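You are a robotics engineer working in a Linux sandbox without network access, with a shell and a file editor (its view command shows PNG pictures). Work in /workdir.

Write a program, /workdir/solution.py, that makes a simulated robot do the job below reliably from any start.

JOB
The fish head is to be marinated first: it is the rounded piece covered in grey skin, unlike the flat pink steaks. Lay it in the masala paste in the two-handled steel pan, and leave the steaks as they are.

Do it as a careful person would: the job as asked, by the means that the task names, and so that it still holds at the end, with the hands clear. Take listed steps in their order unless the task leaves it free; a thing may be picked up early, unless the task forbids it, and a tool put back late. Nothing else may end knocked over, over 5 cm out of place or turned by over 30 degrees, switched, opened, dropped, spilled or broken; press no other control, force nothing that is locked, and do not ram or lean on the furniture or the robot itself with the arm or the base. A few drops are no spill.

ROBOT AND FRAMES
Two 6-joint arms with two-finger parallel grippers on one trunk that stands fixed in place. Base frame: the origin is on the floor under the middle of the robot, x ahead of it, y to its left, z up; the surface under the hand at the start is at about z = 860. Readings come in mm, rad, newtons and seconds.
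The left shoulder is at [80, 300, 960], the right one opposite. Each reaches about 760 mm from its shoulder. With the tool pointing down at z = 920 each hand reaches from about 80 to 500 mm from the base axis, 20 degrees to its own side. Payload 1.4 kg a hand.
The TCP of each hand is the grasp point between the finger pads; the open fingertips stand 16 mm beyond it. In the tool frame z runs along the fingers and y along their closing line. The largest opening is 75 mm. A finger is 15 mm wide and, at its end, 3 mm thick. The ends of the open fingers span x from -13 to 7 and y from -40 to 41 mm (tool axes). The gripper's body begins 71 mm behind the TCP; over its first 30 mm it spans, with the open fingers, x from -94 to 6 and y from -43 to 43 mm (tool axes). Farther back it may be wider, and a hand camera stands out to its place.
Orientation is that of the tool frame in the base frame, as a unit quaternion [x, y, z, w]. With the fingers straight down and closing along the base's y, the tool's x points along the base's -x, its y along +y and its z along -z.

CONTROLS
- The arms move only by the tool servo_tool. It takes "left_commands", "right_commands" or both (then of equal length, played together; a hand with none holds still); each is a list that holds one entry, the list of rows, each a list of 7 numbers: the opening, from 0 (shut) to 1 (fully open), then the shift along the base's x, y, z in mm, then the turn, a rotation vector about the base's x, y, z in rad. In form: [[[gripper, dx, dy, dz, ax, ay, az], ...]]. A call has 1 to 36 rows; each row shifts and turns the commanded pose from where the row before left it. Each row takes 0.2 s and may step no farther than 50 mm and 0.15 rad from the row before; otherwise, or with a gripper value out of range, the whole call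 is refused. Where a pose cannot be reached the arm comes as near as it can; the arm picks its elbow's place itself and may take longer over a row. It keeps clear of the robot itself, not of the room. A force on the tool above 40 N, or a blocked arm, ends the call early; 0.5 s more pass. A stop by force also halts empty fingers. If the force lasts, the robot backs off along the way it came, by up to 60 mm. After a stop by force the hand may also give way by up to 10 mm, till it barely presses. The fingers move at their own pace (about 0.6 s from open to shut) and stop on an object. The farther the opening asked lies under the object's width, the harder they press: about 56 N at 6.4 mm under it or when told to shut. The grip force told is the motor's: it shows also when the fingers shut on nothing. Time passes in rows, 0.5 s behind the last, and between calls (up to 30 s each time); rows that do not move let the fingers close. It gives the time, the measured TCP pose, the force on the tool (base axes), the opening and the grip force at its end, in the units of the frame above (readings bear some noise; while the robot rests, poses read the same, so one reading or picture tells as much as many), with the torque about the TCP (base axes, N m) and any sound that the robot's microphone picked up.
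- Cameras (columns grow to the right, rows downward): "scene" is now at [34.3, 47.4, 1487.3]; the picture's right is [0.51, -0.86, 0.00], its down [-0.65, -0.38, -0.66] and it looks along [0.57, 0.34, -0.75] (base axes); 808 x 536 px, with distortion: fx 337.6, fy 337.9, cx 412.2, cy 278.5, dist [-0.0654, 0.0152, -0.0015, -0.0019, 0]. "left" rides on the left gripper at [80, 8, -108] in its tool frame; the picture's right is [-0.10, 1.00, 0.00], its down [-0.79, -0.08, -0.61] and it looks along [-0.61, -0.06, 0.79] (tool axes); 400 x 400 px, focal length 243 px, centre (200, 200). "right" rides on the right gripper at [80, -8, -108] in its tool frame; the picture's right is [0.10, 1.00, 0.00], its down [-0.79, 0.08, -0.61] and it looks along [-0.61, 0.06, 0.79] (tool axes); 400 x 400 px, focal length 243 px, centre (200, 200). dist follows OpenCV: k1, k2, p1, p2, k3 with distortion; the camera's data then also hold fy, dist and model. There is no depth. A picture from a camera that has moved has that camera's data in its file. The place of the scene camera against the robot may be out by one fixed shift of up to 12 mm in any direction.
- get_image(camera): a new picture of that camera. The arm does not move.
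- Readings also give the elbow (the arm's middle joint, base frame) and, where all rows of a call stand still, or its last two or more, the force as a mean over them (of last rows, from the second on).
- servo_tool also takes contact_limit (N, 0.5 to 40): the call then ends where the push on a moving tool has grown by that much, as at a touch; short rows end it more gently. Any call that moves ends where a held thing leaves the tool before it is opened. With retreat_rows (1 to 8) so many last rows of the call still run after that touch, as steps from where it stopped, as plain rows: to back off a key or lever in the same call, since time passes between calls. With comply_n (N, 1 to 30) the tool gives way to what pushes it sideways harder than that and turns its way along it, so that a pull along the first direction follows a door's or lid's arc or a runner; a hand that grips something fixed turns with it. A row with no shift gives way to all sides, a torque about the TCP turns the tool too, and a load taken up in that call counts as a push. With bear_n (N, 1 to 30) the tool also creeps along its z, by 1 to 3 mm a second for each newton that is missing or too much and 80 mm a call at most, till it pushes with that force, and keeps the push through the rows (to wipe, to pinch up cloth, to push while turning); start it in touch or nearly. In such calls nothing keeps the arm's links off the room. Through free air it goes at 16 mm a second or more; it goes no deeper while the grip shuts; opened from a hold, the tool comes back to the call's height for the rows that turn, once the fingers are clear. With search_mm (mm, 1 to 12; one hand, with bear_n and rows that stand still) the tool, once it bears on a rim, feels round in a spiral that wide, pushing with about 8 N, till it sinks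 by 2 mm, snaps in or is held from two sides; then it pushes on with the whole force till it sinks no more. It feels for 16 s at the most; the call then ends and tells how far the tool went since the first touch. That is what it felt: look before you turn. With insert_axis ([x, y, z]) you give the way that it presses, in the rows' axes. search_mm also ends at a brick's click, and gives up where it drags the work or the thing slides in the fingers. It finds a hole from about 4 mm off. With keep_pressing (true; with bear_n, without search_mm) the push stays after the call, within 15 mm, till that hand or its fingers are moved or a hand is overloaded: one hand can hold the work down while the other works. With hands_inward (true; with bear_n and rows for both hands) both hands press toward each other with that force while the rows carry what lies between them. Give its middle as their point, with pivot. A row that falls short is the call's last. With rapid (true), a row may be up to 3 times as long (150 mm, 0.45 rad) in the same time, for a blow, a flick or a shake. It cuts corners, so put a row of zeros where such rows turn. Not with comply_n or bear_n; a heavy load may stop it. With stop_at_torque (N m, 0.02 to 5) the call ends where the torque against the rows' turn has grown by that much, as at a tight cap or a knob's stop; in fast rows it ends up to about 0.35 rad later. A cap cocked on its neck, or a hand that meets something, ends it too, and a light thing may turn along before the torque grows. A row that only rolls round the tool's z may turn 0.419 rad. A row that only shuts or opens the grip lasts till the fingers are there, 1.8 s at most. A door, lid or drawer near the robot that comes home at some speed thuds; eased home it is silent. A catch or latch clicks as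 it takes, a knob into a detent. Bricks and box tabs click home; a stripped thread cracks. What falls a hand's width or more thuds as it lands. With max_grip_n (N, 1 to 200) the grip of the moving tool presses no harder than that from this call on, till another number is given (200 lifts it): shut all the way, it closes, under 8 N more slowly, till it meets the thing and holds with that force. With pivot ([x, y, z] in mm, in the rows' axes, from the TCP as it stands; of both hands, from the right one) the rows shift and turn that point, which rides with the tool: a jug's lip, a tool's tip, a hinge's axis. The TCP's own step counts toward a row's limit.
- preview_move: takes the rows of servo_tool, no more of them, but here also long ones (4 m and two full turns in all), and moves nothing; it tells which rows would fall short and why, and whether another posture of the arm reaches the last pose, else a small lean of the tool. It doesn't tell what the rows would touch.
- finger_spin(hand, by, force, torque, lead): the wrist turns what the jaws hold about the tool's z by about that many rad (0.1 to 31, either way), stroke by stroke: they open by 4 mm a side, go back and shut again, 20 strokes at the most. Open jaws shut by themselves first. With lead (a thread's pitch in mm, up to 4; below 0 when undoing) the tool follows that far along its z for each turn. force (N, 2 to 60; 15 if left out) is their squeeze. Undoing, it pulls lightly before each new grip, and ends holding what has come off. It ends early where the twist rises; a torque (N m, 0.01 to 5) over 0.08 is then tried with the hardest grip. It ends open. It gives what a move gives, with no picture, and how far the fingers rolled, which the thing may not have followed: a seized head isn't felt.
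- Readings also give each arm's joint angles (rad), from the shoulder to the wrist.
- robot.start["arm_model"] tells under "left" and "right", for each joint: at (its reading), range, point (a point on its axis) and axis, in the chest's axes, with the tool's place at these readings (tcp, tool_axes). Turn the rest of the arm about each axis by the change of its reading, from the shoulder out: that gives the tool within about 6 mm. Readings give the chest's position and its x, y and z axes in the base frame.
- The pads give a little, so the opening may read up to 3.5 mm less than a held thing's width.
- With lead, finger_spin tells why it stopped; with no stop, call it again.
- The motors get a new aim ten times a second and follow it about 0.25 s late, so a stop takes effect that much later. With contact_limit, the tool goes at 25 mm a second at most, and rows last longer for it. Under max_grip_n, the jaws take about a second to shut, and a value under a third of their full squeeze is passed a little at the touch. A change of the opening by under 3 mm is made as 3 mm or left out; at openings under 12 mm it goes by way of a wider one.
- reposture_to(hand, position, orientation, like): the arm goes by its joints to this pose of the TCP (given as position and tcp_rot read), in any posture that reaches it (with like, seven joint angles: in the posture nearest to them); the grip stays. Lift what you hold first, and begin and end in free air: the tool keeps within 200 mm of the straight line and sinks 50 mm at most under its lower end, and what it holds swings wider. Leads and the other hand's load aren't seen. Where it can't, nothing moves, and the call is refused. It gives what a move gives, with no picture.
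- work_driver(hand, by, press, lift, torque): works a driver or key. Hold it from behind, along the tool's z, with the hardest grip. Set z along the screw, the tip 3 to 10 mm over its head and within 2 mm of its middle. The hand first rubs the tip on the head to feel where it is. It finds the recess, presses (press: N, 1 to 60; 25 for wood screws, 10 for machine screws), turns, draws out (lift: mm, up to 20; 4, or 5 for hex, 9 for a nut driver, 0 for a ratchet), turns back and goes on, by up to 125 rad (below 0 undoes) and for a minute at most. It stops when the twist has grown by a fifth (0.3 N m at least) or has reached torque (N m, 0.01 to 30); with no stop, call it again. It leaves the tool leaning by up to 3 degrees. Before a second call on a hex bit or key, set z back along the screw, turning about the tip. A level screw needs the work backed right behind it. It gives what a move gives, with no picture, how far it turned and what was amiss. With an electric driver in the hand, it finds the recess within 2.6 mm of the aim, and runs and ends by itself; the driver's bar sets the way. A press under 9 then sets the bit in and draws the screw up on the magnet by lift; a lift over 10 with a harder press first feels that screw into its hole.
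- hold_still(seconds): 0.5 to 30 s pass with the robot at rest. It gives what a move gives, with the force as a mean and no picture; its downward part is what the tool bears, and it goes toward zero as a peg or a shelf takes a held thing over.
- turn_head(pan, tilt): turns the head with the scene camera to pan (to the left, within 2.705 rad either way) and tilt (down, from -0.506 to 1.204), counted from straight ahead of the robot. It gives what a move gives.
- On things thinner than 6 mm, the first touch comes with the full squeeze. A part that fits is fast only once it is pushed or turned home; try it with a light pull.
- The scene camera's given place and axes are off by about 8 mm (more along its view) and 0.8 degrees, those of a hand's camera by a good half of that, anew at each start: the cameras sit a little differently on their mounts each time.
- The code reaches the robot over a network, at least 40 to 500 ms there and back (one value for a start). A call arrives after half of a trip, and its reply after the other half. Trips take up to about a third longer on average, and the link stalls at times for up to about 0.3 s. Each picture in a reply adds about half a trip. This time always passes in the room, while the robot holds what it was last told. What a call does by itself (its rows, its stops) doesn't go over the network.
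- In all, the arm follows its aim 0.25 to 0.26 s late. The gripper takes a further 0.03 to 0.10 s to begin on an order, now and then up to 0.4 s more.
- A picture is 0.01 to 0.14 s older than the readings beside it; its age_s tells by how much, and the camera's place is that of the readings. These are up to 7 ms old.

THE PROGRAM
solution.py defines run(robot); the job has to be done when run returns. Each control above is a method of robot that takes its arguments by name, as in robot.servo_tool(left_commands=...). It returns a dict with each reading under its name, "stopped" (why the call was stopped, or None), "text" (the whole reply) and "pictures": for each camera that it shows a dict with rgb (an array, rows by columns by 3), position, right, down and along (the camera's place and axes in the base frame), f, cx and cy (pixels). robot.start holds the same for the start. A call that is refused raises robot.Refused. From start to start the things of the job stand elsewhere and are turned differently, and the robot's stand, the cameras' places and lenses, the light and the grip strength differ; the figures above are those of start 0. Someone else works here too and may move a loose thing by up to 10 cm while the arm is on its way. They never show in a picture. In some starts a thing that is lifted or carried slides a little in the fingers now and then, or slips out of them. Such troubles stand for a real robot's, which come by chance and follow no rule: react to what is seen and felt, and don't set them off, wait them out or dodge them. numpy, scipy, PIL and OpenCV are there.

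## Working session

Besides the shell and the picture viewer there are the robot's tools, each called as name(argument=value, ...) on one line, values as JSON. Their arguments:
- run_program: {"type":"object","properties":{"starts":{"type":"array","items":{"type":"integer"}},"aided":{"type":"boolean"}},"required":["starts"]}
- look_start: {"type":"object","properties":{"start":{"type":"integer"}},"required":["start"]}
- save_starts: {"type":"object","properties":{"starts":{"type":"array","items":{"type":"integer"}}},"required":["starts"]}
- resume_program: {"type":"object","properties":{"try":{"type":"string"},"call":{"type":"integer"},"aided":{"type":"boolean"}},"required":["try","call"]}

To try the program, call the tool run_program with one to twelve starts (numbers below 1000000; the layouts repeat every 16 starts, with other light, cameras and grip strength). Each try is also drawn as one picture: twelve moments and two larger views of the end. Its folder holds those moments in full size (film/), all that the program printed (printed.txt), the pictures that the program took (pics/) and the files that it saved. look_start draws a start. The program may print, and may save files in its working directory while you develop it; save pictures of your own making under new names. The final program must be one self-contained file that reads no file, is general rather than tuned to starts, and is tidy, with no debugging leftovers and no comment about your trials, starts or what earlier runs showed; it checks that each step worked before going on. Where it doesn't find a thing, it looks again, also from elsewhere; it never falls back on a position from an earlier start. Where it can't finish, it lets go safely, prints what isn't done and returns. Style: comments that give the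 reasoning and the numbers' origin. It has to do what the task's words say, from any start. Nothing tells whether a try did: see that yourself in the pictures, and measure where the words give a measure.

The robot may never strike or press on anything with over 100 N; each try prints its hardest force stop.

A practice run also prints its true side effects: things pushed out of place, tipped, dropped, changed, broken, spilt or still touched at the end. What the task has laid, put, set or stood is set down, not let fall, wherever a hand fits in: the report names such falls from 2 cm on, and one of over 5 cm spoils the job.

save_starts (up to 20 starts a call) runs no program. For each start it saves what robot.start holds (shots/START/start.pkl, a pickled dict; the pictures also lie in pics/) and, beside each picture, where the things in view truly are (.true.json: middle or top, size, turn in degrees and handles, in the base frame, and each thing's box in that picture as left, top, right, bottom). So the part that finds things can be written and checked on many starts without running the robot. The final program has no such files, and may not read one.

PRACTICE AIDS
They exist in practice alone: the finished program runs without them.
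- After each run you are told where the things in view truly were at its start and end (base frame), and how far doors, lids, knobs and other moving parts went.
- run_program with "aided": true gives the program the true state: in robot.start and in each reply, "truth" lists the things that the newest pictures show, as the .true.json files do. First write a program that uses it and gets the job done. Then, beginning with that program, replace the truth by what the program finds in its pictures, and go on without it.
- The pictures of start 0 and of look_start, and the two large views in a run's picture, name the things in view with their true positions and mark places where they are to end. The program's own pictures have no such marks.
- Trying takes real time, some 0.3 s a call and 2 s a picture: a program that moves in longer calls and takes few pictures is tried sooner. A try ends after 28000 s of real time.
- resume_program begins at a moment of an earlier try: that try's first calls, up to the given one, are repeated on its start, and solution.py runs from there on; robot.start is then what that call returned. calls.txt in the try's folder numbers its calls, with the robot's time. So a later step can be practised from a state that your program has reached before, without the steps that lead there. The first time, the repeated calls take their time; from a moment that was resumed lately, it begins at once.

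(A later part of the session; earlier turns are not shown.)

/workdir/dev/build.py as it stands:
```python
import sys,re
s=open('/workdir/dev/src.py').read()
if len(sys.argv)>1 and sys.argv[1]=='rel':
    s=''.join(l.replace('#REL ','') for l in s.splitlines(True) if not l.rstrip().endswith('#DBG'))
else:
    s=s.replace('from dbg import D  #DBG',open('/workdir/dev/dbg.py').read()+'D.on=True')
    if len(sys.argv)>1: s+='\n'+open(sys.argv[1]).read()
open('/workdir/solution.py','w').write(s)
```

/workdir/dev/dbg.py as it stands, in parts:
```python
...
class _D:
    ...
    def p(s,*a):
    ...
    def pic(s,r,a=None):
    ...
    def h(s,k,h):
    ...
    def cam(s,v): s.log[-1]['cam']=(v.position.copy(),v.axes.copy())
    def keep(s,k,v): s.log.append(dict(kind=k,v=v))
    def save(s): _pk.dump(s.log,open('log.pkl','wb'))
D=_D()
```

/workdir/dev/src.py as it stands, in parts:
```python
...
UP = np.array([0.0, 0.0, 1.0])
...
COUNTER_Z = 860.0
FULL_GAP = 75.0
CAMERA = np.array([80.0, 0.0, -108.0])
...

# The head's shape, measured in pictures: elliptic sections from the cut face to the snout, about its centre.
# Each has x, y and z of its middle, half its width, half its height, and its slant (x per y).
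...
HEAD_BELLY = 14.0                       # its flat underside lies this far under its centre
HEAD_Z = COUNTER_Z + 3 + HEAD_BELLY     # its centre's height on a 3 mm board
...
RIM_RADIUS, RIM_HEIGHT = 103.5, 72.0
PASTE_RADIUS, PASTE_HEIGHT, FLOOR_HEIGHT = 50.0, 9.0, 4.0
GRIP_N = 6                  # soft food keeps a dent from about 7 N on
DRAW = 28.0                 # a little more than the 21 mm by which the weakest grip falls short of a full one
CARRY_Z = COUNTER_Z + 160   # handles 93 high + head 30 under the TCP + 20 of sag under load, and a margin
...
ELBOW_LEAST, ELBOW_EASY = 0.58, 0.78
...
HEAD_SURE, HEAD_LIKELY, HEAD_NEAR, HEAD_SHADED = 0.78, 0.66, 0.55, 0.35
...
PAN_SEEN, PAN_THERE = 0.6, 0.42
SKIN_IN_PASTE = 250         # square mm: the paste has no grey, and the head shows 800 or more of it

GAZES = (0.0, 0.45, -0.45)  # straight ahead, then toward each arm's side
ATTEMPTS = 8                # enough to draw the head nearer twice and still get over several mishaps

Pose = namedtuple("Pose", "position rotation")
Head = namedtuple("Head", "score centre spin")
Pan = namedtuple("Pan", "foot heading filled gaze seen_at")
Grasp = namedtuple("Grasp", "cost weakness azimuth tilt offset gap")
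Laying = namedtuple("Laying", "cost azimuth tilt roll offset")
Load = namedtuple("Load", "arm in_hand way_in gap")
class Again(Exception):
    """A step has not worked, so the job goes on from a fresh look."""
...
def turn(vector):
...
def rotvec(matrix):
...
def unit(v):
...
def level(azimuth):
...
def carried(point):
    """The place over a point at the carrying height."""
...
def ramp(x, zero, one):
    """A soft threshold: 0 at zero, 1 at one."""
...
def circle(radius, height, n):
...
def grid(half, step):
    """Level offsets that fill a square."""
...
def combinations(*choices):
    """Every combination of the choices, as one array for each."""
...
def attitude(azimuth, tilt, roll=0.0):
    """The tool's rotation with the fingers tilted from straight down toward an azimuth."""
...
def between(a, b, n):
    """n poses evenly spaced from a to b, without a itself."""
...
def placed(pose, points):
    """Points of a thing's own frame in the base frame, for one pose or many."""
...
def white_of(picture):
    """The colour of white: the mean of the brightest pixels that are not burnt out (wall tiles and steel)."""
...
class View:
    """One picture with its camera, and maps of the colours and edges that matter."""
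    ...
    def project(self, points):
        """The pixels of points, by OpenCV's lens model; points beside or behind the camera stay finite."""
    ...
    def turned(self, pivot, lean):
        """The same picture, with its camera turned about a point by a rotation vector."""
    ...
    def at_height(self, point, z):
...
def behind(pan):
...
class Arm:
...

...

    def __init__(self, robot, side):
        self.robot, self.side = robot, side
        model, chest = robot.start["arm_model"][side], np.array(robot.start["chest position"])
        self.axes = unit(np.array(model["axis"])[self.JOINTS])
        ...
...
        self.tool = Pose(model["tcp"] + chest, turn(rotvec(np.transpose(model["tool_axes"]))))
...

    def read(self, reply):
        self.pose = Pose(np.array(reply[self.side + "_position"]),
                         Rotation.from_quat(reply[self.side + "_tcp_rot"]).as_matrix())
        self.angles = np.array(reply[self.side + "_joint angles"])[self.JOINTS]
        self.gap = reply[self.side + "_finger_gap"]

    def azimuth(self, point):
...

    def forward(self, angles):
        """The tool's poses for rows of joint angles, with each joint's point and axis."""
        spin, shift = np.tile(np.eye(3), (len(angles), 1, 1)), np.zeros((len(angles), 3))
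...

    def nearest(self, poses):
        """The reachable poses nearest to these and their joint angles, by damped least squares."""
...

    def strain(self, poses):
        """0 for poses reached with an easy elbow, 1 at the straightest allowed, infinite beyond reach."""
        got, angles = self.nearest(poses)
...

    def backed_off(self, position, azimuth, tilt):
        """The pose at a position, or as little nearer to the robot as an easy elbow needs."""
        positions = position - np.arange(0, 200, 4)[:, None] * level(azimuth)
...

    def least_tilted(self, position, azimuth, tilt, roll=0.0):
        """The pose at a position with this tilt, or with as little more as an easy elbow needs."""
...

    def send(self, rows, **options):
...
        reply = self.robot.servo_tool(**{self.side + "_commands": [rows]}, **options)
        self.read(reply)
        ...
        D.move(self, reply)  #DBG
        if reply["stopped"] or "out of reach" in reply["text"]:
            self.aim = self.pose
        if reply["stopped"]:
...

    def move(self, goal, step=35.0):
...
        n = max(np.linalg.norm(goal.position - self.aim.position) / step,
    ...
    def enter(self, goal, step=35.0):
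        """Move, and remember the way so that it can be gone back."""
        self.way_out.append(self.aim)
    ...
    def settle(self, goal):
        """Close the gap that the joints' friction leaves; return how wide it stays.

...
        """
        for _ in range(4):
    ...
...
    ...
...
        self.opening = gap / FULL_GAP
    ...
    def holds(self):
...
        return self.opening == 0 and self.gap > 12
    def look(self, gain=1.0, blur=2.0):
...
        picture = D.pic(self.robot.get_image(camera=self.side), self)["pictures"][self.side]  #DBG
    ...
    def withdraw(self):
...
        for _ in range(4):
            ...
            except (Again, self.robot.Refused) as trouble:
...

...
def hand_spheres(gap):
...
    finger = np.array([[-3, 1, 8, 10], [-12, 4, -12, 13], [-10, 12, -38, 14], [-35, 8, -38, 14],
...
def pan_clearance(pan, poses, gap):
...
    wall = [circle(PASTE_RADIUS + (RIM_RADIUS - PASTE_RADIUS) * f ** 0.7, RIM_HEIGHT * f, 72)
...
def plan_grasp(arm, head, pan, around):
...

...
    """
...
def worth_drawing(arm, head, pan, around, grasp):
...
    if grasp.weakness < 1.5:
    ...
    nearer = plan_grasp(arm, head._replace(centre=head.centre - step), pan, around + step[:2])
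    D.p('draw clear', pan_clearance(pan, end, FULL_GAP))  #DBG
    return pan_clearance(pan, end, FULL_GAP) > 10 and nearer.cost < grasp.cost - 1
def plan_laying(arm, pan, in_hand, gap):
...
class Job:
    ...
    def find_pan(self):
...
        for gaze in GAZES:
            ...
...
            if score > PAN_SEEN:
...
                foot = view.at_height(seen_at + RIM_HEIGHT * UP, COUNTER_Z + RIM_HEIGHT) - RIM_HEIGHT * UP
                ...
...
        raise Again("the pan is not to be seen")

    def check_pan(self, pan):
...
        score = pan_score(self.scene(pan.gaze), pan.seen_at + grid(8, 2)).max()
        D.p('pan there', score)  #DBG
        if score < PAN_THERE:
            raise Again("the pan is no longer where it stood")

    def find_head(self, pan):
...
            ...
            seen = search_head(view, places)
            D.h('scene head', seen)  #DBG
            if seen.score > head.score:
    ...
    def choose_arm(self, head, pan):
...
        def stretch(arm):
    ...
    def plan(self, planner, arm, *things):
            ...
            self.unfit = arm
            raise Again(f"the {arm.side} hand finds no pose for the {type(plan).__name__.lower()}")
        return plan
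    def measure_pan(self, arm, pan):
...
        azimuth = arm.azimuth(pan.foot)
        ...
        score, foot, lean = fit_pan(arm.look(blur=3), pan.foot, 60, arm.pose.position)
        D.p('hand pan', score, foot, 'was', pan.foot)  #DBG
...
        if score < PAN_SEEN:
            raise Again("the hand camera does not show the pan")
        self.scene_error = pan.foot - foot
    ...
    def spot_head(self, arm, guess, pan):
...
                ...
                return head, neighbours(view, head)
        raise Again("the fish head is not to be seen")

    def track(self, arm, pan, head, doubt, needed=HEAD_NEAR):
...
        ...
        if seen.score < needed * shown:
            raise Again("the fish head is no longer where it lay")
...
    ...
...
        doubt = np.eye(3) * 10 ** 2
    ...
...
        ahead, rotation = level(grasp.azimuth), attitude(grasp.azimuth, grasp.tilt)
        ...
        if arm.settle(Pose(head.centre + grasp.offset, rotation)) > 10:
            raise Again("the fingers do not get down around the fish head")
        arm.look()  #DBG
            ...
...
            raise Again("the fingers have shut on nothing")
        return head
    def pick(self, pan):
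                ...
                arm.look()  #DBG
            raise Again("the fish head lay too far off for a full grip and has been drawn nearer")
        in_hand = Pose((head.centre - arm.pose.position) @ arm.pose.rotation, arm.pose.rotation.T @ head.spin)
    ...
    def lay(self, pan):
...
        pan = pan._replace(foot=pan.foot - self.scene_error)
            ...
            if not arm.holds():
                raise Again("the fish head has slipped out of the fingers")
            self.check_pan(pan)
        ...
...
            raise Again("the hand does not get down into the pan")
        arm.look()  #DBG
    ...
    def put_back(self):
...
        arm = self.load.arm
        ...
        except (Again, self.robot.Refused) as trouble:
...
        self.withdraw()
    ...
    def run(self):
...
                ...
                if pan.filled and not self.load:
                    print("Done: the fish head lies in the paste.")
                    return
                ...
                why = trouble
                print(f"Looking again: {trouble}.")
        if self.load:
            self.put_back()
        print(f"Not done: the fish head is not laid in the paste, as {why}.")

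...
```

```bash
cd /workdir/dev; cat > p2.py <<'E'
# ---------------------------------------------------------------- moving

class Arm:
    """One arm: its kinematics, its readings (pose) and what it was last told (aim)."""

    JOINTS = [0, 1, 3, 4, 5, 6]     # of the seven readings, the third belongs to no joint that moves
    ELBOW = 2

    def __init__(self, robot, side):
        self.robot, self.side = robot, side
        model, chest = robot.start["arm_model"][side], np.array(robot.start["chest position"])
        self.axes = unit(np.array(model["axis"])[self.JOINTS])
        self.points = np.array(model["point"])[self.JOINTS] + chest
        self.shoulder = self.points[0]
        self.zero = np.array(model["at"])[self.JOINTS]
        self.low, self.high = np.array(model["range"])[self.JOINTS].T + [[0.04], [-0.04]]     # short of the stops
        self.low[self.ELBOW] = ELBOW_LEAST
        self.tool = Pose(model["tcp"] + chest, turn(rotvec(np.transpose(model["tool_axes"]))))
        # At home the hand is near its shoulder, where it hides nothing on the worktop from the scene camera.
        self.home = Pose(carried(self.shoulder * [1, 1.1, 1] + [240, 0, 0]), attitude(0.0, 15))
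        self.read(robot.start)
        camera = robot.start["pictures"][side]
        self.mount = Pose((camera["position"] - self.pose.position) @ self.pose.rotation,
                          np.array([camera["right"], camera["down"], camera["along"]]) @ self.pose.rotation)
        self.aim, self.opening = self.pose, 1.0
        self.way_out = []
        self.camera_shift = self.white = None
        self.skew = np.zeros(3)     # how the hand is truly turned against its reading, in the tool frame

    def read(self, reply):
        self.pose = Pose(np.array(reply[self.side + "_position"]),
                         Rotation.from_quat(reply[self.side + "_tcp_rot"]).as_matrix())
        self.angles = np.array(reply[self.side + "_joint angles"])[self.JOINTS]
        self.gap = reply[self.side + "_finger_gap"]

    def azimuth(self, point):
        """The direction from the shoulder to a point."""
        return np.arctan2(point[1] - self.shoulder[1], point[0] - self.shoulder[0])

    def forward(self, angles):
        """The tool's poses for rows of joint angles, with each joint's point and axis."""
        spin, shift = np.tile(np.eye(3), (len(angles), 1, 1)), np.zeros((len(angles), 3))
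        points, axes = [], []
        for axis, point, angle in zip(self.axes, self.points, (angles - self.zero).T):
            points.append(spin @ point + shift)
            axes.append(spin @ axis)
            spin = spin @ turn(angle[:, None] * axis)
            shift = points[-1] - spin @ point
        tool = Pose(spin @ self.tool.position + shift, spin @ self.tool.rotation)
        return tool, np.stack(points, 1), np.stack(axes, 1)

    def nearest(self, poses):
        """The reachable poses nearest to these and their joint angles, by damped least squares."""
        lever = 200.0   # weighs rad against mm: about the hand's length
        angles = np.tile(np.clip(self.angles, self.low, self.high), (len(poses.position), 1))
        for _ in range(20):
            now, points, axes = self.forward(angles)
            error = np.hstack([poses.position - now.position,
                               lever * rotvec(poses.rotation @ now.rotation.swapaxes(1, 2))])
            effect = np.dstack([np.cross(axes, now.position[:, None] - points), lever * axes])
            for _ in range(3):      # a joint that would pass its limit leaves the work to the others
                normal = effect @ effect.swapaxes(1, 2) + 25 * np.eye(6)
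                step = np.linalg.solve(normal, effect @ error[..., None])[..., 0]
                effect[((angles <= self.low) & (step < 0)) | ((angles >= self.high) & (step > 0))] = 0
            step /= np.maximum(np.abs(step).max(1, keepdims=True) / 0.3, 1)
            angles = np.clip(angles + step, self.low, self.high)
        return self.forward(angles)[0], angles

    def strain(self, poses):
        """0 for poses reached with an easy elbow, 1 at the straightest allowed, infinite beyond reach."""
        got, angles = self.nearest(poses)
        reached = ((np.linalg.norm(got.position - poses.position, axis=1) < 0.5)
                   & (np.linalg.norm(rotvec(got.rotation @ poses.rotation.swapaxes(1, 2)), axis=1) < 0.005))
        return np.where(reached, ramp(angles[:, self.ELBOW], ELBOW_EASY, ELBOW_LEAST), np.inf)

    def backed_off(self, position, azimuth, tilt):
        """The pose at a position, or as little nearer to the robot as an easy elbow needs."""
        positions = position - np.arange(0, 200, 4)[:, None] * level(azimuth)
        rotations = np.tile(attitude(azimuth, tilt), (len(positions), 1, 1))
        return Pose(positions[self.strain(Pose(positions, rotations)).argmin()], rotations[0])

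    def least_tilted(self, position, azimuth, tilt, roll=0.0):
        """The pose at a position with this tilt, or with as little more as an easy elbow needs."""
        rotations = attitude(azimuth, np.arange(tilt, max(tilt + 1, 75), 2.0), roll)
        positions = np.tile(position, (len(rotations), 1))
        return Pose(position, rotations[self.strain(Pose(positions, rotations)).argmin()])

    def send(self, rows, **options):
        """Play rows and keep track of the aim, which starts anew from the reading after a call that fell short."""
        reply = self.robot.servo_tool(**{self.side + "_commands": [rows]}, **options)
        self.read(reply)
        for row in rows:
            self.aim = Pose(self.aim.position + row[1:4], turn(row[4:]) @ self.aim.rotation)
        D.move(self, reply)  #DBG
        if reply["stopped"] or "out of reach" in reply["text"]:
            self.aim = self.pose
        if reply["stopped"]:
            raise Again(f"the {self.side} arm's move ended early ({reply['stopped']})")

    def move(self, goal, step=35.0):
        """Go to a pose by at most step mm and 0.1 rad a row, as straight as the joints' limits allow."""
        n = max(np.linalg.norm(goal.position - self.aim.position) / step,
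                np.linalg.norm(rotvec(goal.rotation @ self.aim.rotation.T)) / 0.1)
        rows, last = [], self.aim
        for pose in map(Pose, *self.nearest(between(self.aim, goal, int(n) + 1))[0]):
            shift, spin = pose.position - last.position, rotvec(pose.rotation @ last.rotation.T)
            parts = int(max(np.linalg.norm(shift) / 49, np.linalg.norm(spin) / 0.148)) + 1   # a row's own limits
            rows += [[self.opening, *(np.r_[shift, spin] / parts).tolist()]] * parts
            last = pose
        rows += [[self.opening] + [0] * 6] * 2      # the arm follows 0.25 s late
        for first in range(0, len(rows), 36):
            self.send(rows[first:first + 36])

    def enter(self, goal, step=35.0):
        """Move, and remember the way so that it can be gone back."""
        self.way_out.append(self.aim)
        self.move(goal, step)

    def settle(self, goal):
        """Close the gap that the joints' friction leaves; return how wide it stays.

        The aim leads the goal by 15 mm at most, so that a hand that is blocked presses only lightly.
        """
        for _ in range(4):
            miss = goal.position - self.pose.position
            if np.linalg.norm(miss) < 2.5:
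                break
            # Only part of the miss is made up at a time, since a joint that comes unstuck overshoots.
            lead = self.aim.position + 0.7 * miss - goal.position
            lead *= 15 / max(np.linalg.norm(lead), 15)
            rotation = turn(0.5 * rotvec(goal.rotation @ self.pose.rotation.T)) @ self.aim.rotation
            self.move(Pose(goal.position + lead, rotation), 4)
        D.p('miss', goal.position - self.pose.position)  #DBG
        return np.linalg.norm(goal.position - self.pose.position)

    def grip(self):
        """Shut the fingers lightly; under a limit of force that takes about a second."""
        self.opening = 0.0
        self.send([[0] * 7] * 6, max_grip_n=GRIP_N)

    def open_to(self, gap):
        """Bring the fingers to a gap in small steps, so that what they held is let go gently."""
        self.opening = gap / FULL_GAP
        openings = np.linspace(self.gap / FULL_GAP, self.opening, 6)[1:].clip(0, 1)
        self.send([[opening] + [0] * 6 for opening in openings.tolist()])

    def holds(self):
        """Whether something keeps the shut fingers apart; the head is some 20 mm thick even at its ends."""
        return self.opening == 0 and self.gap > 12

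    def look(self, gain=1.0, blur=2.0):
        """A view from the hand camera, with its errors taken out as far as they are known."""
        picture = D.pic(self.robot.get_image(camera=self.side), self)["pictures"][self.side]  #DBG
        #REL picture = self.robot.get_image(camera=self.side)["pictures"][self.side]
        if self.white is None:      # kept, since pictures from close by may show nothing white
            self.white = white_of(picture)
        view = View(picture, self.white / gain, blur)
        rotation = view.axes.T @ self.mount.rotation
        tool = Pose(view.position - rotation @ self.mount.position, rotation)
        if self.camera_shift is None and not self.holds():
            self.camera_shift = camera_error(View(picture), tool, self.gap)
        if self.camera_shift is not None:
            view.position += rotation @ self.camera_shift
        D.cam(view.turned(tool.position, rotation @ self.skew))  #DBG
        return view.turned(tool.position, rotation @ self.skew)

    def withdraw(self):
        """Go back the way the hand came, up, and home if it is empty; after a stop on the way it goes on."""
        for _ in range(4):
            try:
                while self.way_out:
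                    self.move(self.way_out[-1], 15)
                    self.way_out.pop()
                if self.aim.position[2] < CARRY_Z - 50:
                    tilt = np.degrees(np.arccos(min(-self.aim.rotation[2, 2], 1)))
                    self.move(self.least_tilted(carried(self.aim.position), 0.0, tilt))
                if not self.holds():
                    self.move(self.home)
                return
            except (Again, self.robot.Refused) as trouble:
                print(f"While drawing back: {trouble}.")


# ---------------------------------------------------------------- planning
# A plan is the cheapest of a grid of poses. Each term of a cost is a shortfall divided by the amount of it that is
# just tolerable, squared, so that the terms can be added.

def hand_spheres(gap):
    """Fingers, body and camera as spheres in the tool frame (x, y, z, radius), from their described sizes."""
    finger = np.array([[-3, 1, 8, 10], [-12, 4, -12, 13], [-10, 12, -38, 14], [-35, 8, -38, 14],
                       [-10, 14, -60, 14], [-40, 12, -60, 16], [-70, 10, -60, 16]]) + [0, gap / 2, 0, 0]
    body = [[x, y, -86, 21] for x in (-10, -44, -78) for y in (-28, 0, 28)] + [[-44, 0, z, 36] for z in (-120, -160)]
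    camera = [[x, y, -117, 8] for x in range(0, 70, 12) for y in (-8, 8)] + [[87, y, -117, 18] for y in (-8, 8)]
    return np.vstack([finger, finger * [1, -1, 1, 1], body, camera])


def pan_clearance(pan, poses, gap):
    """How far the hand stays from the pan's wall (a bowl from the paste up to the rim) and handles at each pose."""
    wall = [circle(PASTE_RADIUS + (RIM_RADIUS - PASTE_RADIUS) * f ** 0.7, RIM_HEIGHT * f, 72)
            for f in (0.4, 0.55, 0.7, 0.85, 1)]
    points = pan.foot + np.vstack(wall + [handle_points(3) @ turn(UP * pan.heading).T])
    spheres = hand_spheres(gap)
    return (cKDTree(points).query(placed(poses, spheres[:, :3]))[0] - spheres[:, 3]).min(-1)


def plan_grasp(arm, head, pan, around):
    """Where to shut the fingers on the head, with level pads on its two sides.

    The farther off it lies, the more the hand must tilt to reach it. In a full grip the pads cover its widest line:
    the TCP is 5 mm short of its centre and 7 mm above. At the end of the reach the TCP may have to stay shorter.
    """
    yaw, tilt, short = combinations(np.radians(np.arange(-45, 46, 5)), np.arange(14, 65, 2.0), range(5, 27, 3))
    azimuth = arm.azimuth(head.centre) + yaw
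    ahead, aside, rotation = level(azimuth), level(azimuth + np.pi / 2), attitude(azimuth, tilt)

    # Near 60 degrees of tilt the camera hangs lower than the TCP and must stay off the worktop. An arm that droops
    # (it then sees the head higher than it is) has its fingers lower than its camera, which leaves more room.
    droop = np.clip(head.centre[2] - HEAD_Z, -10, 30)
    height = np.maximum(7, -3 - (rotation @ CAMERA)[:, 2] - 0.2 * droop)
    # The fingers open only 7 mm beyond each side of the head, to fit in between it and the steaks.
    across = HEAD_BULK @ head.spin.T @ aside.T
    gap = np.minimum(np.ptp(across, axis=0) + 14, FULL_GAP)
    offset = aside * (across.max(0) + across.min(0))[:, None] / 2 - ahead * short[:, None] + UP * height[:, None]
    poses = Pose(head.centre + offset, rotation)

    tips = np.stack([offset + ahead * along + side * aside * (gap[:, None] / 2 + 2)
                     for along in (-15, 0, 17) for side in (1, -1)], 1)
    room = cKDTree(around).query(tips[..., :2])[0].min(1)
    clear = np.min([pan_clearance(pan, Pose(poses.position + rise * UP - back * ahead, rotation), FULL_GAP)
                    for back, rise in ((0, 0), (20, 30), (45, 60), (80, 100))], 0)      # along the way in
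    # Pads that are askew to the head's length meet its taper and squeeze it out.
    askew = np.degrees(np.arcsin(np.abs(aside @ head.spin[:, 0]).clip(0, 1)))
    weakness = ((short - 5) / 6) ** 2 + ((height - 7) / 2.5) ** 2
    facing = np.arctan2(-arm.aim.rotation[0, 1], arm.aim.rotation[1, 1])    # rather not swing round on the way in
    cost = (weakness + (askew / 25) ** 2 + yaw ** 2 + (azimuth - facing) ** 2 + tilt / 40
            + (np.maximum(14 - room, 0) / 5) ** 2 + (np.maximum(30 - clear, 0) / 10) ** 2)
    cost += np.where(clear < 3, np.inf, 2.5 * arm.strain(poses) ** 2)
    i = cost.argmin()
    D.p('grasp', arm.side, cost[i], 'weak', weakness[i], 'yaw', np.degrees(yaw[i]), 'tilt', tilt[i], 'short', short[i], 'h', height[i], 'gap', gap[i], 'room', room[i], 'clear', clear[i], 'strain', arm.strain(poses)[i])  #DBG
    return Grasp(cost[i], weakness[i], azimuth[i], tilt[i], offset[i], gap[i])


def worth_drawing(arm, head, pan, around, grasp):
    """Whether a weak grip, which might drop the head, had better only draw it nearer along the board."""
    if grasp.weakness < 1.5:
        return False
    step = DRAW * level(grasp.azimuth)
    end = Pose(head.centre + grasp.offset - step, attitude(grasp.azimuth, grasp.tilt))
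    nearer = plan_grasp(arm, head._replace(centre=head.centre - step), pan, around + step[:2])
    D.p('draw clear', pan_clearance(pan, end, FULL_GAP))  #DBG
    return pan_clearance(pan, end, FULL_GAP) > 10 and nearer.cost < grasp.cost - 1


def plan_laying(arm, pan, in_hand, gap):
    """Where to let go: with the head as flat and as near the paste's middle as the hand's room in the pan allows."""
    yaw, tilt, roll, short = combinations(np.radians([-30, -15, 0, 15, 30]), np.arange(0, 50, 3.0),
                                          np.arange(-90, 91, 15.0), (0, 10, 20, 30))
    azimuth = arm.azimuth(pan.foot) + yaw
    rotation = attitude(azimuth, tilt, roll)
    upright = (rotation @ in_hand.rotation)[:, 2]
    # A slanting head meets the floor with one end and then pivots between the pads, so it goes halfway to lying flat.
    lowest = -(upright @ HEAD_BULK.T).min(1)
    height = FLOOR_HEIGHT + (lowest + HEAD_BELLY) / 2
    offset = UP * height[:, None] - level(azimuth) * short[:, None] - rotation @ in_hand.position
    poses = Pose(pan.foot + offset, rotation)
    clear = pan_clearance(pan, poses, gap)
    slant = np.arccos(np.abs(upright[:, 2]).clip(0, 1))
    cost = ((slant / 0.5) ** 2 + (short / 12) ** 2 + (yaw / 0.6) ** 2 + (roll / 90) ** 2
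            + (np.maximum(24 - clear, 0) / 6) ** 2)
    cost += np.where(clear < 3, np.inf, 2.5 * arm.strain(poses) ** 2)
    i = cost.argmin()
    D.p('laying', arm.side, cost[i], 'yaw', np.degrees(yaw[i]), 'tilt', tilt[i], 'roll', roll[i], 'short', short[i], 'h', height[i], 'clear', clear[i], 'lean', np.degrees(np.arccos(upright[i, 2])))  #DBG
    return Laying(cost[i], azimuth[i], tilt[i], roll[i], offset[i])


# ---------------------------------------------------------------- the job

class Job:
    def __init__(self, robot):
        self.robot = robot
        self.arms = [Arm(robot, "left"), Arm(robot, "right")]
        self.gaze = self.load = self.unfit = None
        self.scene_error = np.zeros(3)      # a place by the scene camera, less the same by the working hand
        # The worktop before the robot, from its front to beyond the arms' reach (760 mm from the shoulders).
        self.middle, self.half = np.array([550, 0, COUNTER_Z]), 600

    def scene(self, gaze):
        if gaze != self.gaze:
            self.robot.turn_head(pan=gaze, tilt=0.85)   # looks at the worktop about 550 mm ahead
            self.gaze = gaze
        return View(D.pic(self.robot.get_image(camera="scene"))["pictures"]["scene"])  #DBG
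        #REL return View(self.robot.get_image(camera="scene")["pictures"]["scene"])

    def find_pan(self):
        """The pan by the scene camera, and whether the head is in its paste."""
        for gaze in GAZES:
            view = self.scene(gaze)
            score, seen_at, _ = fit_pan(view, self.middle, self.half)
            D.p('scene pan', score, seen_at, 'cover', skin_in_paste(view, seen_at))  #DBG
            if score > PAN_SEEN:
                # The worktop's known height gives the distance better than the rim's size does.
                foot = view.at_height(seen_at + RIM_HEIGHT * UP, COUNTER_Z + RIM_HEIGHT) - RIM_HEIGHT * UP
                filled = skin_in_paste(view, seen_at) > SKIN_IN_PASTE
                return Pan(foot, handle_heading(view, seen_at), filled, gaze, seen_at)
        raise Again("the pan is not to be seen")

    def check_pan(self, pan):
        """Make sure that nobody has moved the pan by more than about 8 mm."""
        score = pan_score(self.scene(pan.gaze), pan.seen_at + grid(8, 2)).max()
        D.p('pan there', score)  #DBG
        if score < PAN_THERE:
            raise Again("the pan is no longer where it stood")

    def find_head(self, pan):
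        """Where a hand should look for the head: where the scene camera sees it, or else where that cannot see."""
        places = self.middle + (HEAD_Z - COUNTER_Z) * UP + grid(self.half, 40)
        places = places[(places[:, 0] > 250) & (places[:, 0] < 900)]
        head = Head(HEAD_LIKELY, behind(pan), None)
        for gaze in GAZES:
            view = self.scene(gaze)
            view.hide(pan.seen_at + PAN_HULL)       # the pan and the hands are grey as well
            for arm in self.arms:
                view.hide(placed(arm.pose, hand_spheres(FULL_GAP)[:, :3] * [1, 1.5, 1]))
            seen = search_head(view, places)
            D.h('scene head', seen)  #DBG
            if seen.score > head.score:
                head = seen._replace(centre=view.at_height(seen.centre, HEAD_Z))
            if head.score > HEAD_SURE:
                break
        return head.centre

    def choose_arm(self, head, pan):
        """The arm that has to stretch less; one that has found no pose counts as 60 mm farther off."""
        def stretch(arm):
            to_head, to_pan = (np.linalg.norm((point - arm.shoulder)[:2]) for point in (head, pan.foot))
            return max(to_head, to_pan + 80) + 60 * (arm is self.unfit)     # in the pan, tilting gains no reach

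        return min(self.arms, key=stretch)

    def plan(self, planner, arm, *things):
        plan = planner(arm, *things)
        if plan.cost == np.inf:
            self.unfit = arm
            raise Again(f"the {arm.side} hand finds no pose for the {type(plan).__name__.lower()}")
        return plan

    def measure_pan(self, arm, pan):
        """The pan by the hand camera, from where its whole rim shows under the fingers."""
        azimuth = arm.azimuth(pan.foot)
        arm.move(arm.least_tilted(carried(pan.foot - 90 * level(azimuth)), azimuth, 30))
        score, foot, lean = fit_pan(arm.look(blur=3), pan.foot, 60, arm.pose.position)
        D.p('hand pan', score, foot, 'was', pan.foot)  #DBG
        self.check_pan(pan)     # else a move of the pan would pass for an error of the cameras
        if score < PAN_SEEN:
            raise Again("the hand camera does not show the pan")
        self.scene_error = pan.foot - foot
        arm.skew += lean @ arm.pose.rotation
        return pan._replace(foot=foot)

    def spot_head(self, arm, guess, pan):
        """The head and its neighbours by the hand camera: from before it, from above, or from beside the pan."""
        inward = -np.sign(arm.shoulder[1])
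        for place, yaw, back, rise, tilt in ((guess, 0, 170, 160, 40), (guess, 0, 40, 140, 18),
                                             (behind(pan), 42, 120, 140, 46)):
            azimuth = arm.azimuth(place) + inward * np.radians(yaw)
            arm.move(arm.backed_off(place - back * level(azimuth) + rise * UP, azimuth, tilt))
            view = arm.look()
            view.hide(pan.foot + PAN_HULL)
            head = search_head(view, place + grid(120, 40))     # someone may have moved it by 100 mm
            D.h('far', head)  #DBG
            if head.score > HEAD_LIKELY:
                return head, neighbours(view, head)
        raise Again("the fish head is not to be seen")

    def track(self, arm, pan, head, doubt, needed=HEAD_NEAR):
        """See the head again from where the hand is now, and blend that with what was known (a Kalman step)."""
        view = arm.look(gain=1.7)       # makes up for the hand's shadow
        view.hide(pan.foot + PAN_HULL)
        sight = head.centre - view.position
        doubt = doubt + np.eye(3) * 3 ** 2      # the arm's error changes by a few mm from pose to pose
        shown = view.sample(view.clear, view.project(head.centre + HEAD_RINGS[:2] @ head.spin.T)).mean()
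        D.p('shown', shown)  #DBG
        if shown < 0.35:        # mostly behind the pan's wall: this view tells nothing
            return head, doubt
        seen = fit_head(view, head.centre[None], [head.spin], np.sqrt(unit(sight) @ doubt @ unit(sight)))
        D.h('near', seen)  #DBG
        if seen.score < needed * shown:
            raise Again("the fish head is no longer where it lay")
        # A fit is good to about 1.5 mm across the line of sight and to 3 % of the distance along it.
        gain = doubt @ np.linalg.inv(doubt + np.eye(3) * 1.5 ** 2 + np.outer(sight, sight) * 0.03 ** 2)
        spin = turn(rotvec(seen.spin @ head.spin.T) / 2) @ head.spin
        return Head(seen.score, head.centre + gain @ (seen.centre - head.centre), spin), doubt - gain @ doubt

    def approach(self, arm, pan, head, around):
        """Come down toward the head in two stages, with a look and a new plan after each."""
        doubt = np.eye(3) * 10 ** 2
        for back, rise in ((75, 110), (35, 55)):
            grasp = self.plan(plan_grasp, arm, head, pan, around)
            position = head.centre + grasp.offset - back * level(grasp.azimuth) + rise * UP
            tilt = max(grasp.tilt - rise / 10, 20)      # steeper when higher, to keep the head in the picture
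            arm.enter(arm.backed_off(position, grasp.azimuth, tilt), 20)
            head, doubt = self.track(arm, pan, head, doubt)
        return head, doubt

    def take(self, arm, pan, head, doubt, grasp):
        """Bring the fingers down around the head, centre them on it and shut them; return where it is."""
        ahead, rotation = level(grasp.azimuth), attitude(grasp.azimuth, grasp.tilt)
        spot = head.centre + grasp.offset
        arm.open_to(grasp.gap)
        arm.move(arm.backed_off(spot + 25 * UP - 20 * ahead, grasp.azimuth, grasp.tilt), 12)
        # The way out is upward, since a rising arm sags and would bring the head too low over the pan's rim.
        # More tilt gives the reach for that, but beyond 60 degrees the camera would brush the worktop.
        arm.way_out[1:] = [arm.backed_off(carried(spot), grasp.azimuth, min(grasp.tilt + 18, 60))]
        arm.move(Pose(spot, rotation), 6)
        head, _ = self.track(arm, pan, head, doubt, needed=HEAD_SHADED)
        D.h('head', head)  #DBG
        if arm.settle(Pose(head.centre + grasp.offset, rotation)) > 10:
            raise Again("the fingers do not get down around the fish head")
        arm.look()  #DBG
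        arm.grip()
        arm.look()  #DBG
        if not arm.holds():
            arm.open_to(grasp.gap)
            raise Again("the fingers have shut on nothing")
        return head

    def pick(self, pan):
        guess = self.find_head(pan)
        arm = self.choose_arm(guess, pan)
        arm.open_to(FULL_GAP)
        pan = self.measure_pan(arm, pan)
        head, around = self.spot_head(arm, guess - self.scene_error, pan)
        self.check_pan(pan)
        head, doubt = self.approach(arm, pan, head, around)
        grasp = self.plan(plan_grasp, arm, head, pan, around)
        D.keep('around', around)  #DBG
        draw = worth_drawing(arm, head, pan, around, grasp)
        head = self.take(arm, pan, head, doubt, grasp)
        if draw:
            try:
                # Aiming 12 mm higher only takes the weight off: friction keeps the arm that much under its aim.
                arm.move(Pose(arm.pose.position - DRAW * level(grasp.azimuth) + 12 * UP, arm.aim.rotation), 4)
                arm.look()  #DBG
            finally:
                arm.open_to(grasp.gap)
                arm.look()  #DBG
            raise Again("the fish head lay too far off for a full grip and has been drawn nearer")
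        in_hand = Pose((head.centre - arm.pose.position) @ arm.pose.rotation, arm.pose.rotation.T @ head.spin)
        self.load = Load(arm, in_hand, arm.way_out + [arm.aim], grasp.gap)
        arm.withdraw()
        arm.look()  #DBG

    def lay(self, pan):
        """Carry the head over the pan, lower it into the paste ever more slowly, and let go."""
        arm, gap = self.load.arm, 62    # 10 mm more than the head's width frees it and keeps off the pan's wall
        pan = pan._replace(foot=pan.foot - self.scene_error)
        laying = self.plan(plan_laying, arm, pan, self.load.in_hand, gap)
        spot, bearing = pan.foot + laying.offset, (laying.azimuth, laying.tilt, laying.roll)
        goal = Pose(spot, attitude(*bearing))
        for pose, step in ((arm.least_tilted(carried(spot), *bearing), 25),
                           (arm.least_tilted(spot + 45 * UP, *bearing), 15), (goal, 6)):
            if not arm.holds():
                raise Again("the fish head has slipped out of the fingers")
            self.check_pan(pan)
            arm.enter(pose, step)
        if arm.settle(goal) > 15:       # from any higher, letting go would be a drop
            raise Again("the hand does not get down into the pan")
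        arm.look()  #DBG
        self.check_pan(pan)
        arm.open_to(gap)
        arm.look()  #DBG
        del arm.way_out[:-2]    # up out of the pan, and from there straight home

    def put_back(self):
        """Set the head down where it was taken from. If the hand cannot get there, it holds on rather than drop it."""
        arm = self.load.arm
        try:
            for pose in self.load.way_in:
                arm.enter(pose, 10)
            arm.open_to(self.load.gap)
        except (Again, self.robot.Refused) as trouble:
            print(f"While putting the fish head back: {trouble}.")
        self.withdraw()

    def withdraw(self):
        for arm in self.arms:
            arm.withdraw()
        if self.load and not self.load.arm.holds():
            self.load = None

    def run(self):
        why = "it does not stay there"
        # Each round begins with the hands clear and a look at the pan, which also checks the round before.
        for attempts_left in range(ATTEMPTS, -1, -1):
            self.withdraw()
            try:
                pan = self.find_pan()
                if pan.filled and not self.load:
                    print("Done: the fish head lies in the paste.")
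                    return
                if attempts_left:
                    if not self.load:
                        self.pick(pan)
                    self.lay(pan)
            except (Again, self.robot.Refused) as trouble:
                why = trouble
                print(f"Looking again: {trouble}.")
        if self.load:
            self.put_back()
        print(f"Not done: the fish head is not laid in the paste, as {why}.")


def run(robot):
    try: Job(robot).run()  #DBG
    finally: D.save()  #DBG
    #REL Job(robot).run()
E
cat p1.py p2.py > src.py; python build.py rel; cd ..; awk 'length>120{print FILENAME": "FNR": "length}' solution.py; wc -l solution.py; python -m pyflakes solution.py 2>&1 | head; grep -n "D\.\|DBG\|REL" solution.py | head; cd dev; python - <<'E'
import pickle
s=pickle.load(open('/workdir/shots/0/start.pkl','rb')); m=s['arm_model']['left']
print(m['range'],m['axis'],m['point'])
E
```

```text
932 solution.py
python3.13: No module named pyflakes
[[-2.58309, 3.01942], [-1.53589, 2.05949], [0.0, 0.0], [0.03491, 3.05433], [-1.53589, 1.53589], [0.03491, 3.10669], [-2.05949, 2.05949]] [[0.0, 0.0, -1.0], [0.0051, 1.0, 0.0], [0.0, 0.0, 0.0], [0.0051, 1.0, 0.0], [0.0051, 1.0, 0.0], [1.0, -0.0051, 0.0043], [-0.0043, -0.0058, 1.0]] [[60.0, 300.0, -40.9], [80.0, 299.9, 0.0], [80.0, 299.9, 0.0], [198.2, 299.3, 236.0], [440.8, 298.0, 166.8], [480.6, 297.8, 92.9], [441.2, 298.2, 57.5]]
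```

```bash
cd /workdir/dev; python - <<'E'
s=open('src.py').read()
def rep(a,b):
    global s
    assert s.count(a)==1,a
    s=s.replace(a,b)
rep('''        """Set the head down where it was taken from. If the hand cannot get there, it holds on rather than drop it."""
''','''        """Set the head down where it was taken from; letting go anywhere on the way would drop it."""
''')
rep('''        if self.load:
            self.put_back()
''','''        for _ in range(3):
            if self.load:
                self.put_back()
''')
rep("and the head shows 800 or more of it","and the head shows about 1000 of it")
open('src.py','w').write(s)
E
cat > t38.py <<'E'
from coll import *
s=pickle.load(open('/workdir/shots/4/start.pkl','rb')); a=Arm(types.SimpleNamespace(start=s),'left')
pan=Pan(np.array([460,-27,860.]),1.5,0,0,0); around=np.array([[500.,0]])
for z in (872,880,900):
  for x in range(740,790,6):
    h=Head(1,np.array([x,105,z*1.]),np.eye(3)); g=plan_grasp(a,h,pan,around)
    print(z,x,'%.1f w%.1f t%.0f'%(g.cost,g.weakness,g.tilt),worth_drawing(a,h,pan,around,g) if g.cost<99 else '',end=' | ')
  print()
E
python t38.py; grep -h "^far" ../runs/01[3-9]*/log.txt ../runs/02*/log.txt | awk '{gsub(/[][]/,""); if ($3>730 && $2>0.75) printf "%s,%s,%s ",$3,$4,$5}'; echo;  grep -h "^head" ../runs/01[3-9]*/log.txt ../runs/02*/log.txt | awk '{gsub(/[][]/,""); if ($3>740) printf "%s,%s,%s ",$3,$4,$5}'
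```

```text
872 740 3.7 w1.4 t58 False | 872 746 5.6 w1.4 t58 False | 872 752 8.6 w4.4 t58 True | 872 758 13.6 w9.4 t58 True | 872 764 19.5 w15.3 t60 True | 872 770 32.4 w28.1 t62 True | 872 776 52.0 w47.7 t64 True | 872 782 inf w0.0 t14  | 872 788 inf w0.0 t14  | 
880 740 3.6 w1.0 t58 False | 880 746 5.8 w2.3 t58 True | 880 752 9.3 w5.8 t60 True | 880 758 12.0 w7.5 t60 True | 880 764 17.0 w12.5 t60 True | 880 770 27.4 w22.9 t62 True | 880 776 47.0 w43.4 t64 True | 880 782 inf w0.0 t14  | 880 788 inf w0.0 t14  | 
900 740 3.0 w0.3 t60 False | 900 746 4.8 w1.1 t60 False | 900 752 7.7 w4.1 t60 True | 900 758 12.2 w8.6 t62 True | 900 764 16.8 w12.3 t60 True | 900 770 21.3 w16.8 t62 True | 900 776 32.7 w28.1 t64 True | 900 782 inf w0.0 t14  | 900 788 inf w0.0 t14  | 
752,103,869 751,108,871 754,111,873 751,109,876 752,107,879 753,106,879 746,92,875 762,99,885 738,111,886 
757,109,875 755,107,875 757,106,876 759,106,875 753,88,888 758,107,875 758,107,875 752,93,873 766,104,887 
```

```bash
cd /workdir/dev; python build.py rel; cd ..; python - <<'E'
import ast,sys
src=open('solution.py').read(); t=ast.parse(src)
names=[n.id for n in ast.walk(t) if isinstance(n,ast.Name) and isinstance(n.ctx,ast.Load)]+[n.attr for n in ast.walk(t) if isinstance(n,ast.Attribute) and isinstance(n.ctx,ast.Load)]
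defs=[n.name for n in ast.walk(t) if isinstance(n,(ast.FunctionDef,ast.ClassDef))]+[n.id for n in ast.walk(t) if isinstance(n,ast.Name) and isinstance(n.ctx,ast.Store)]+[n.attr for n in ast.walk(t) if isinstance(n,ast.Attribute) and isinstance(n.ctx,ast.Store)]
print('unused',sorted(set(defs)-set(names)))
E
md5sum solution.py
```

```text
unused ['_', '__init__']
55c90e9fc1d511bac783f3f5f4e9de6e  solution.py
```

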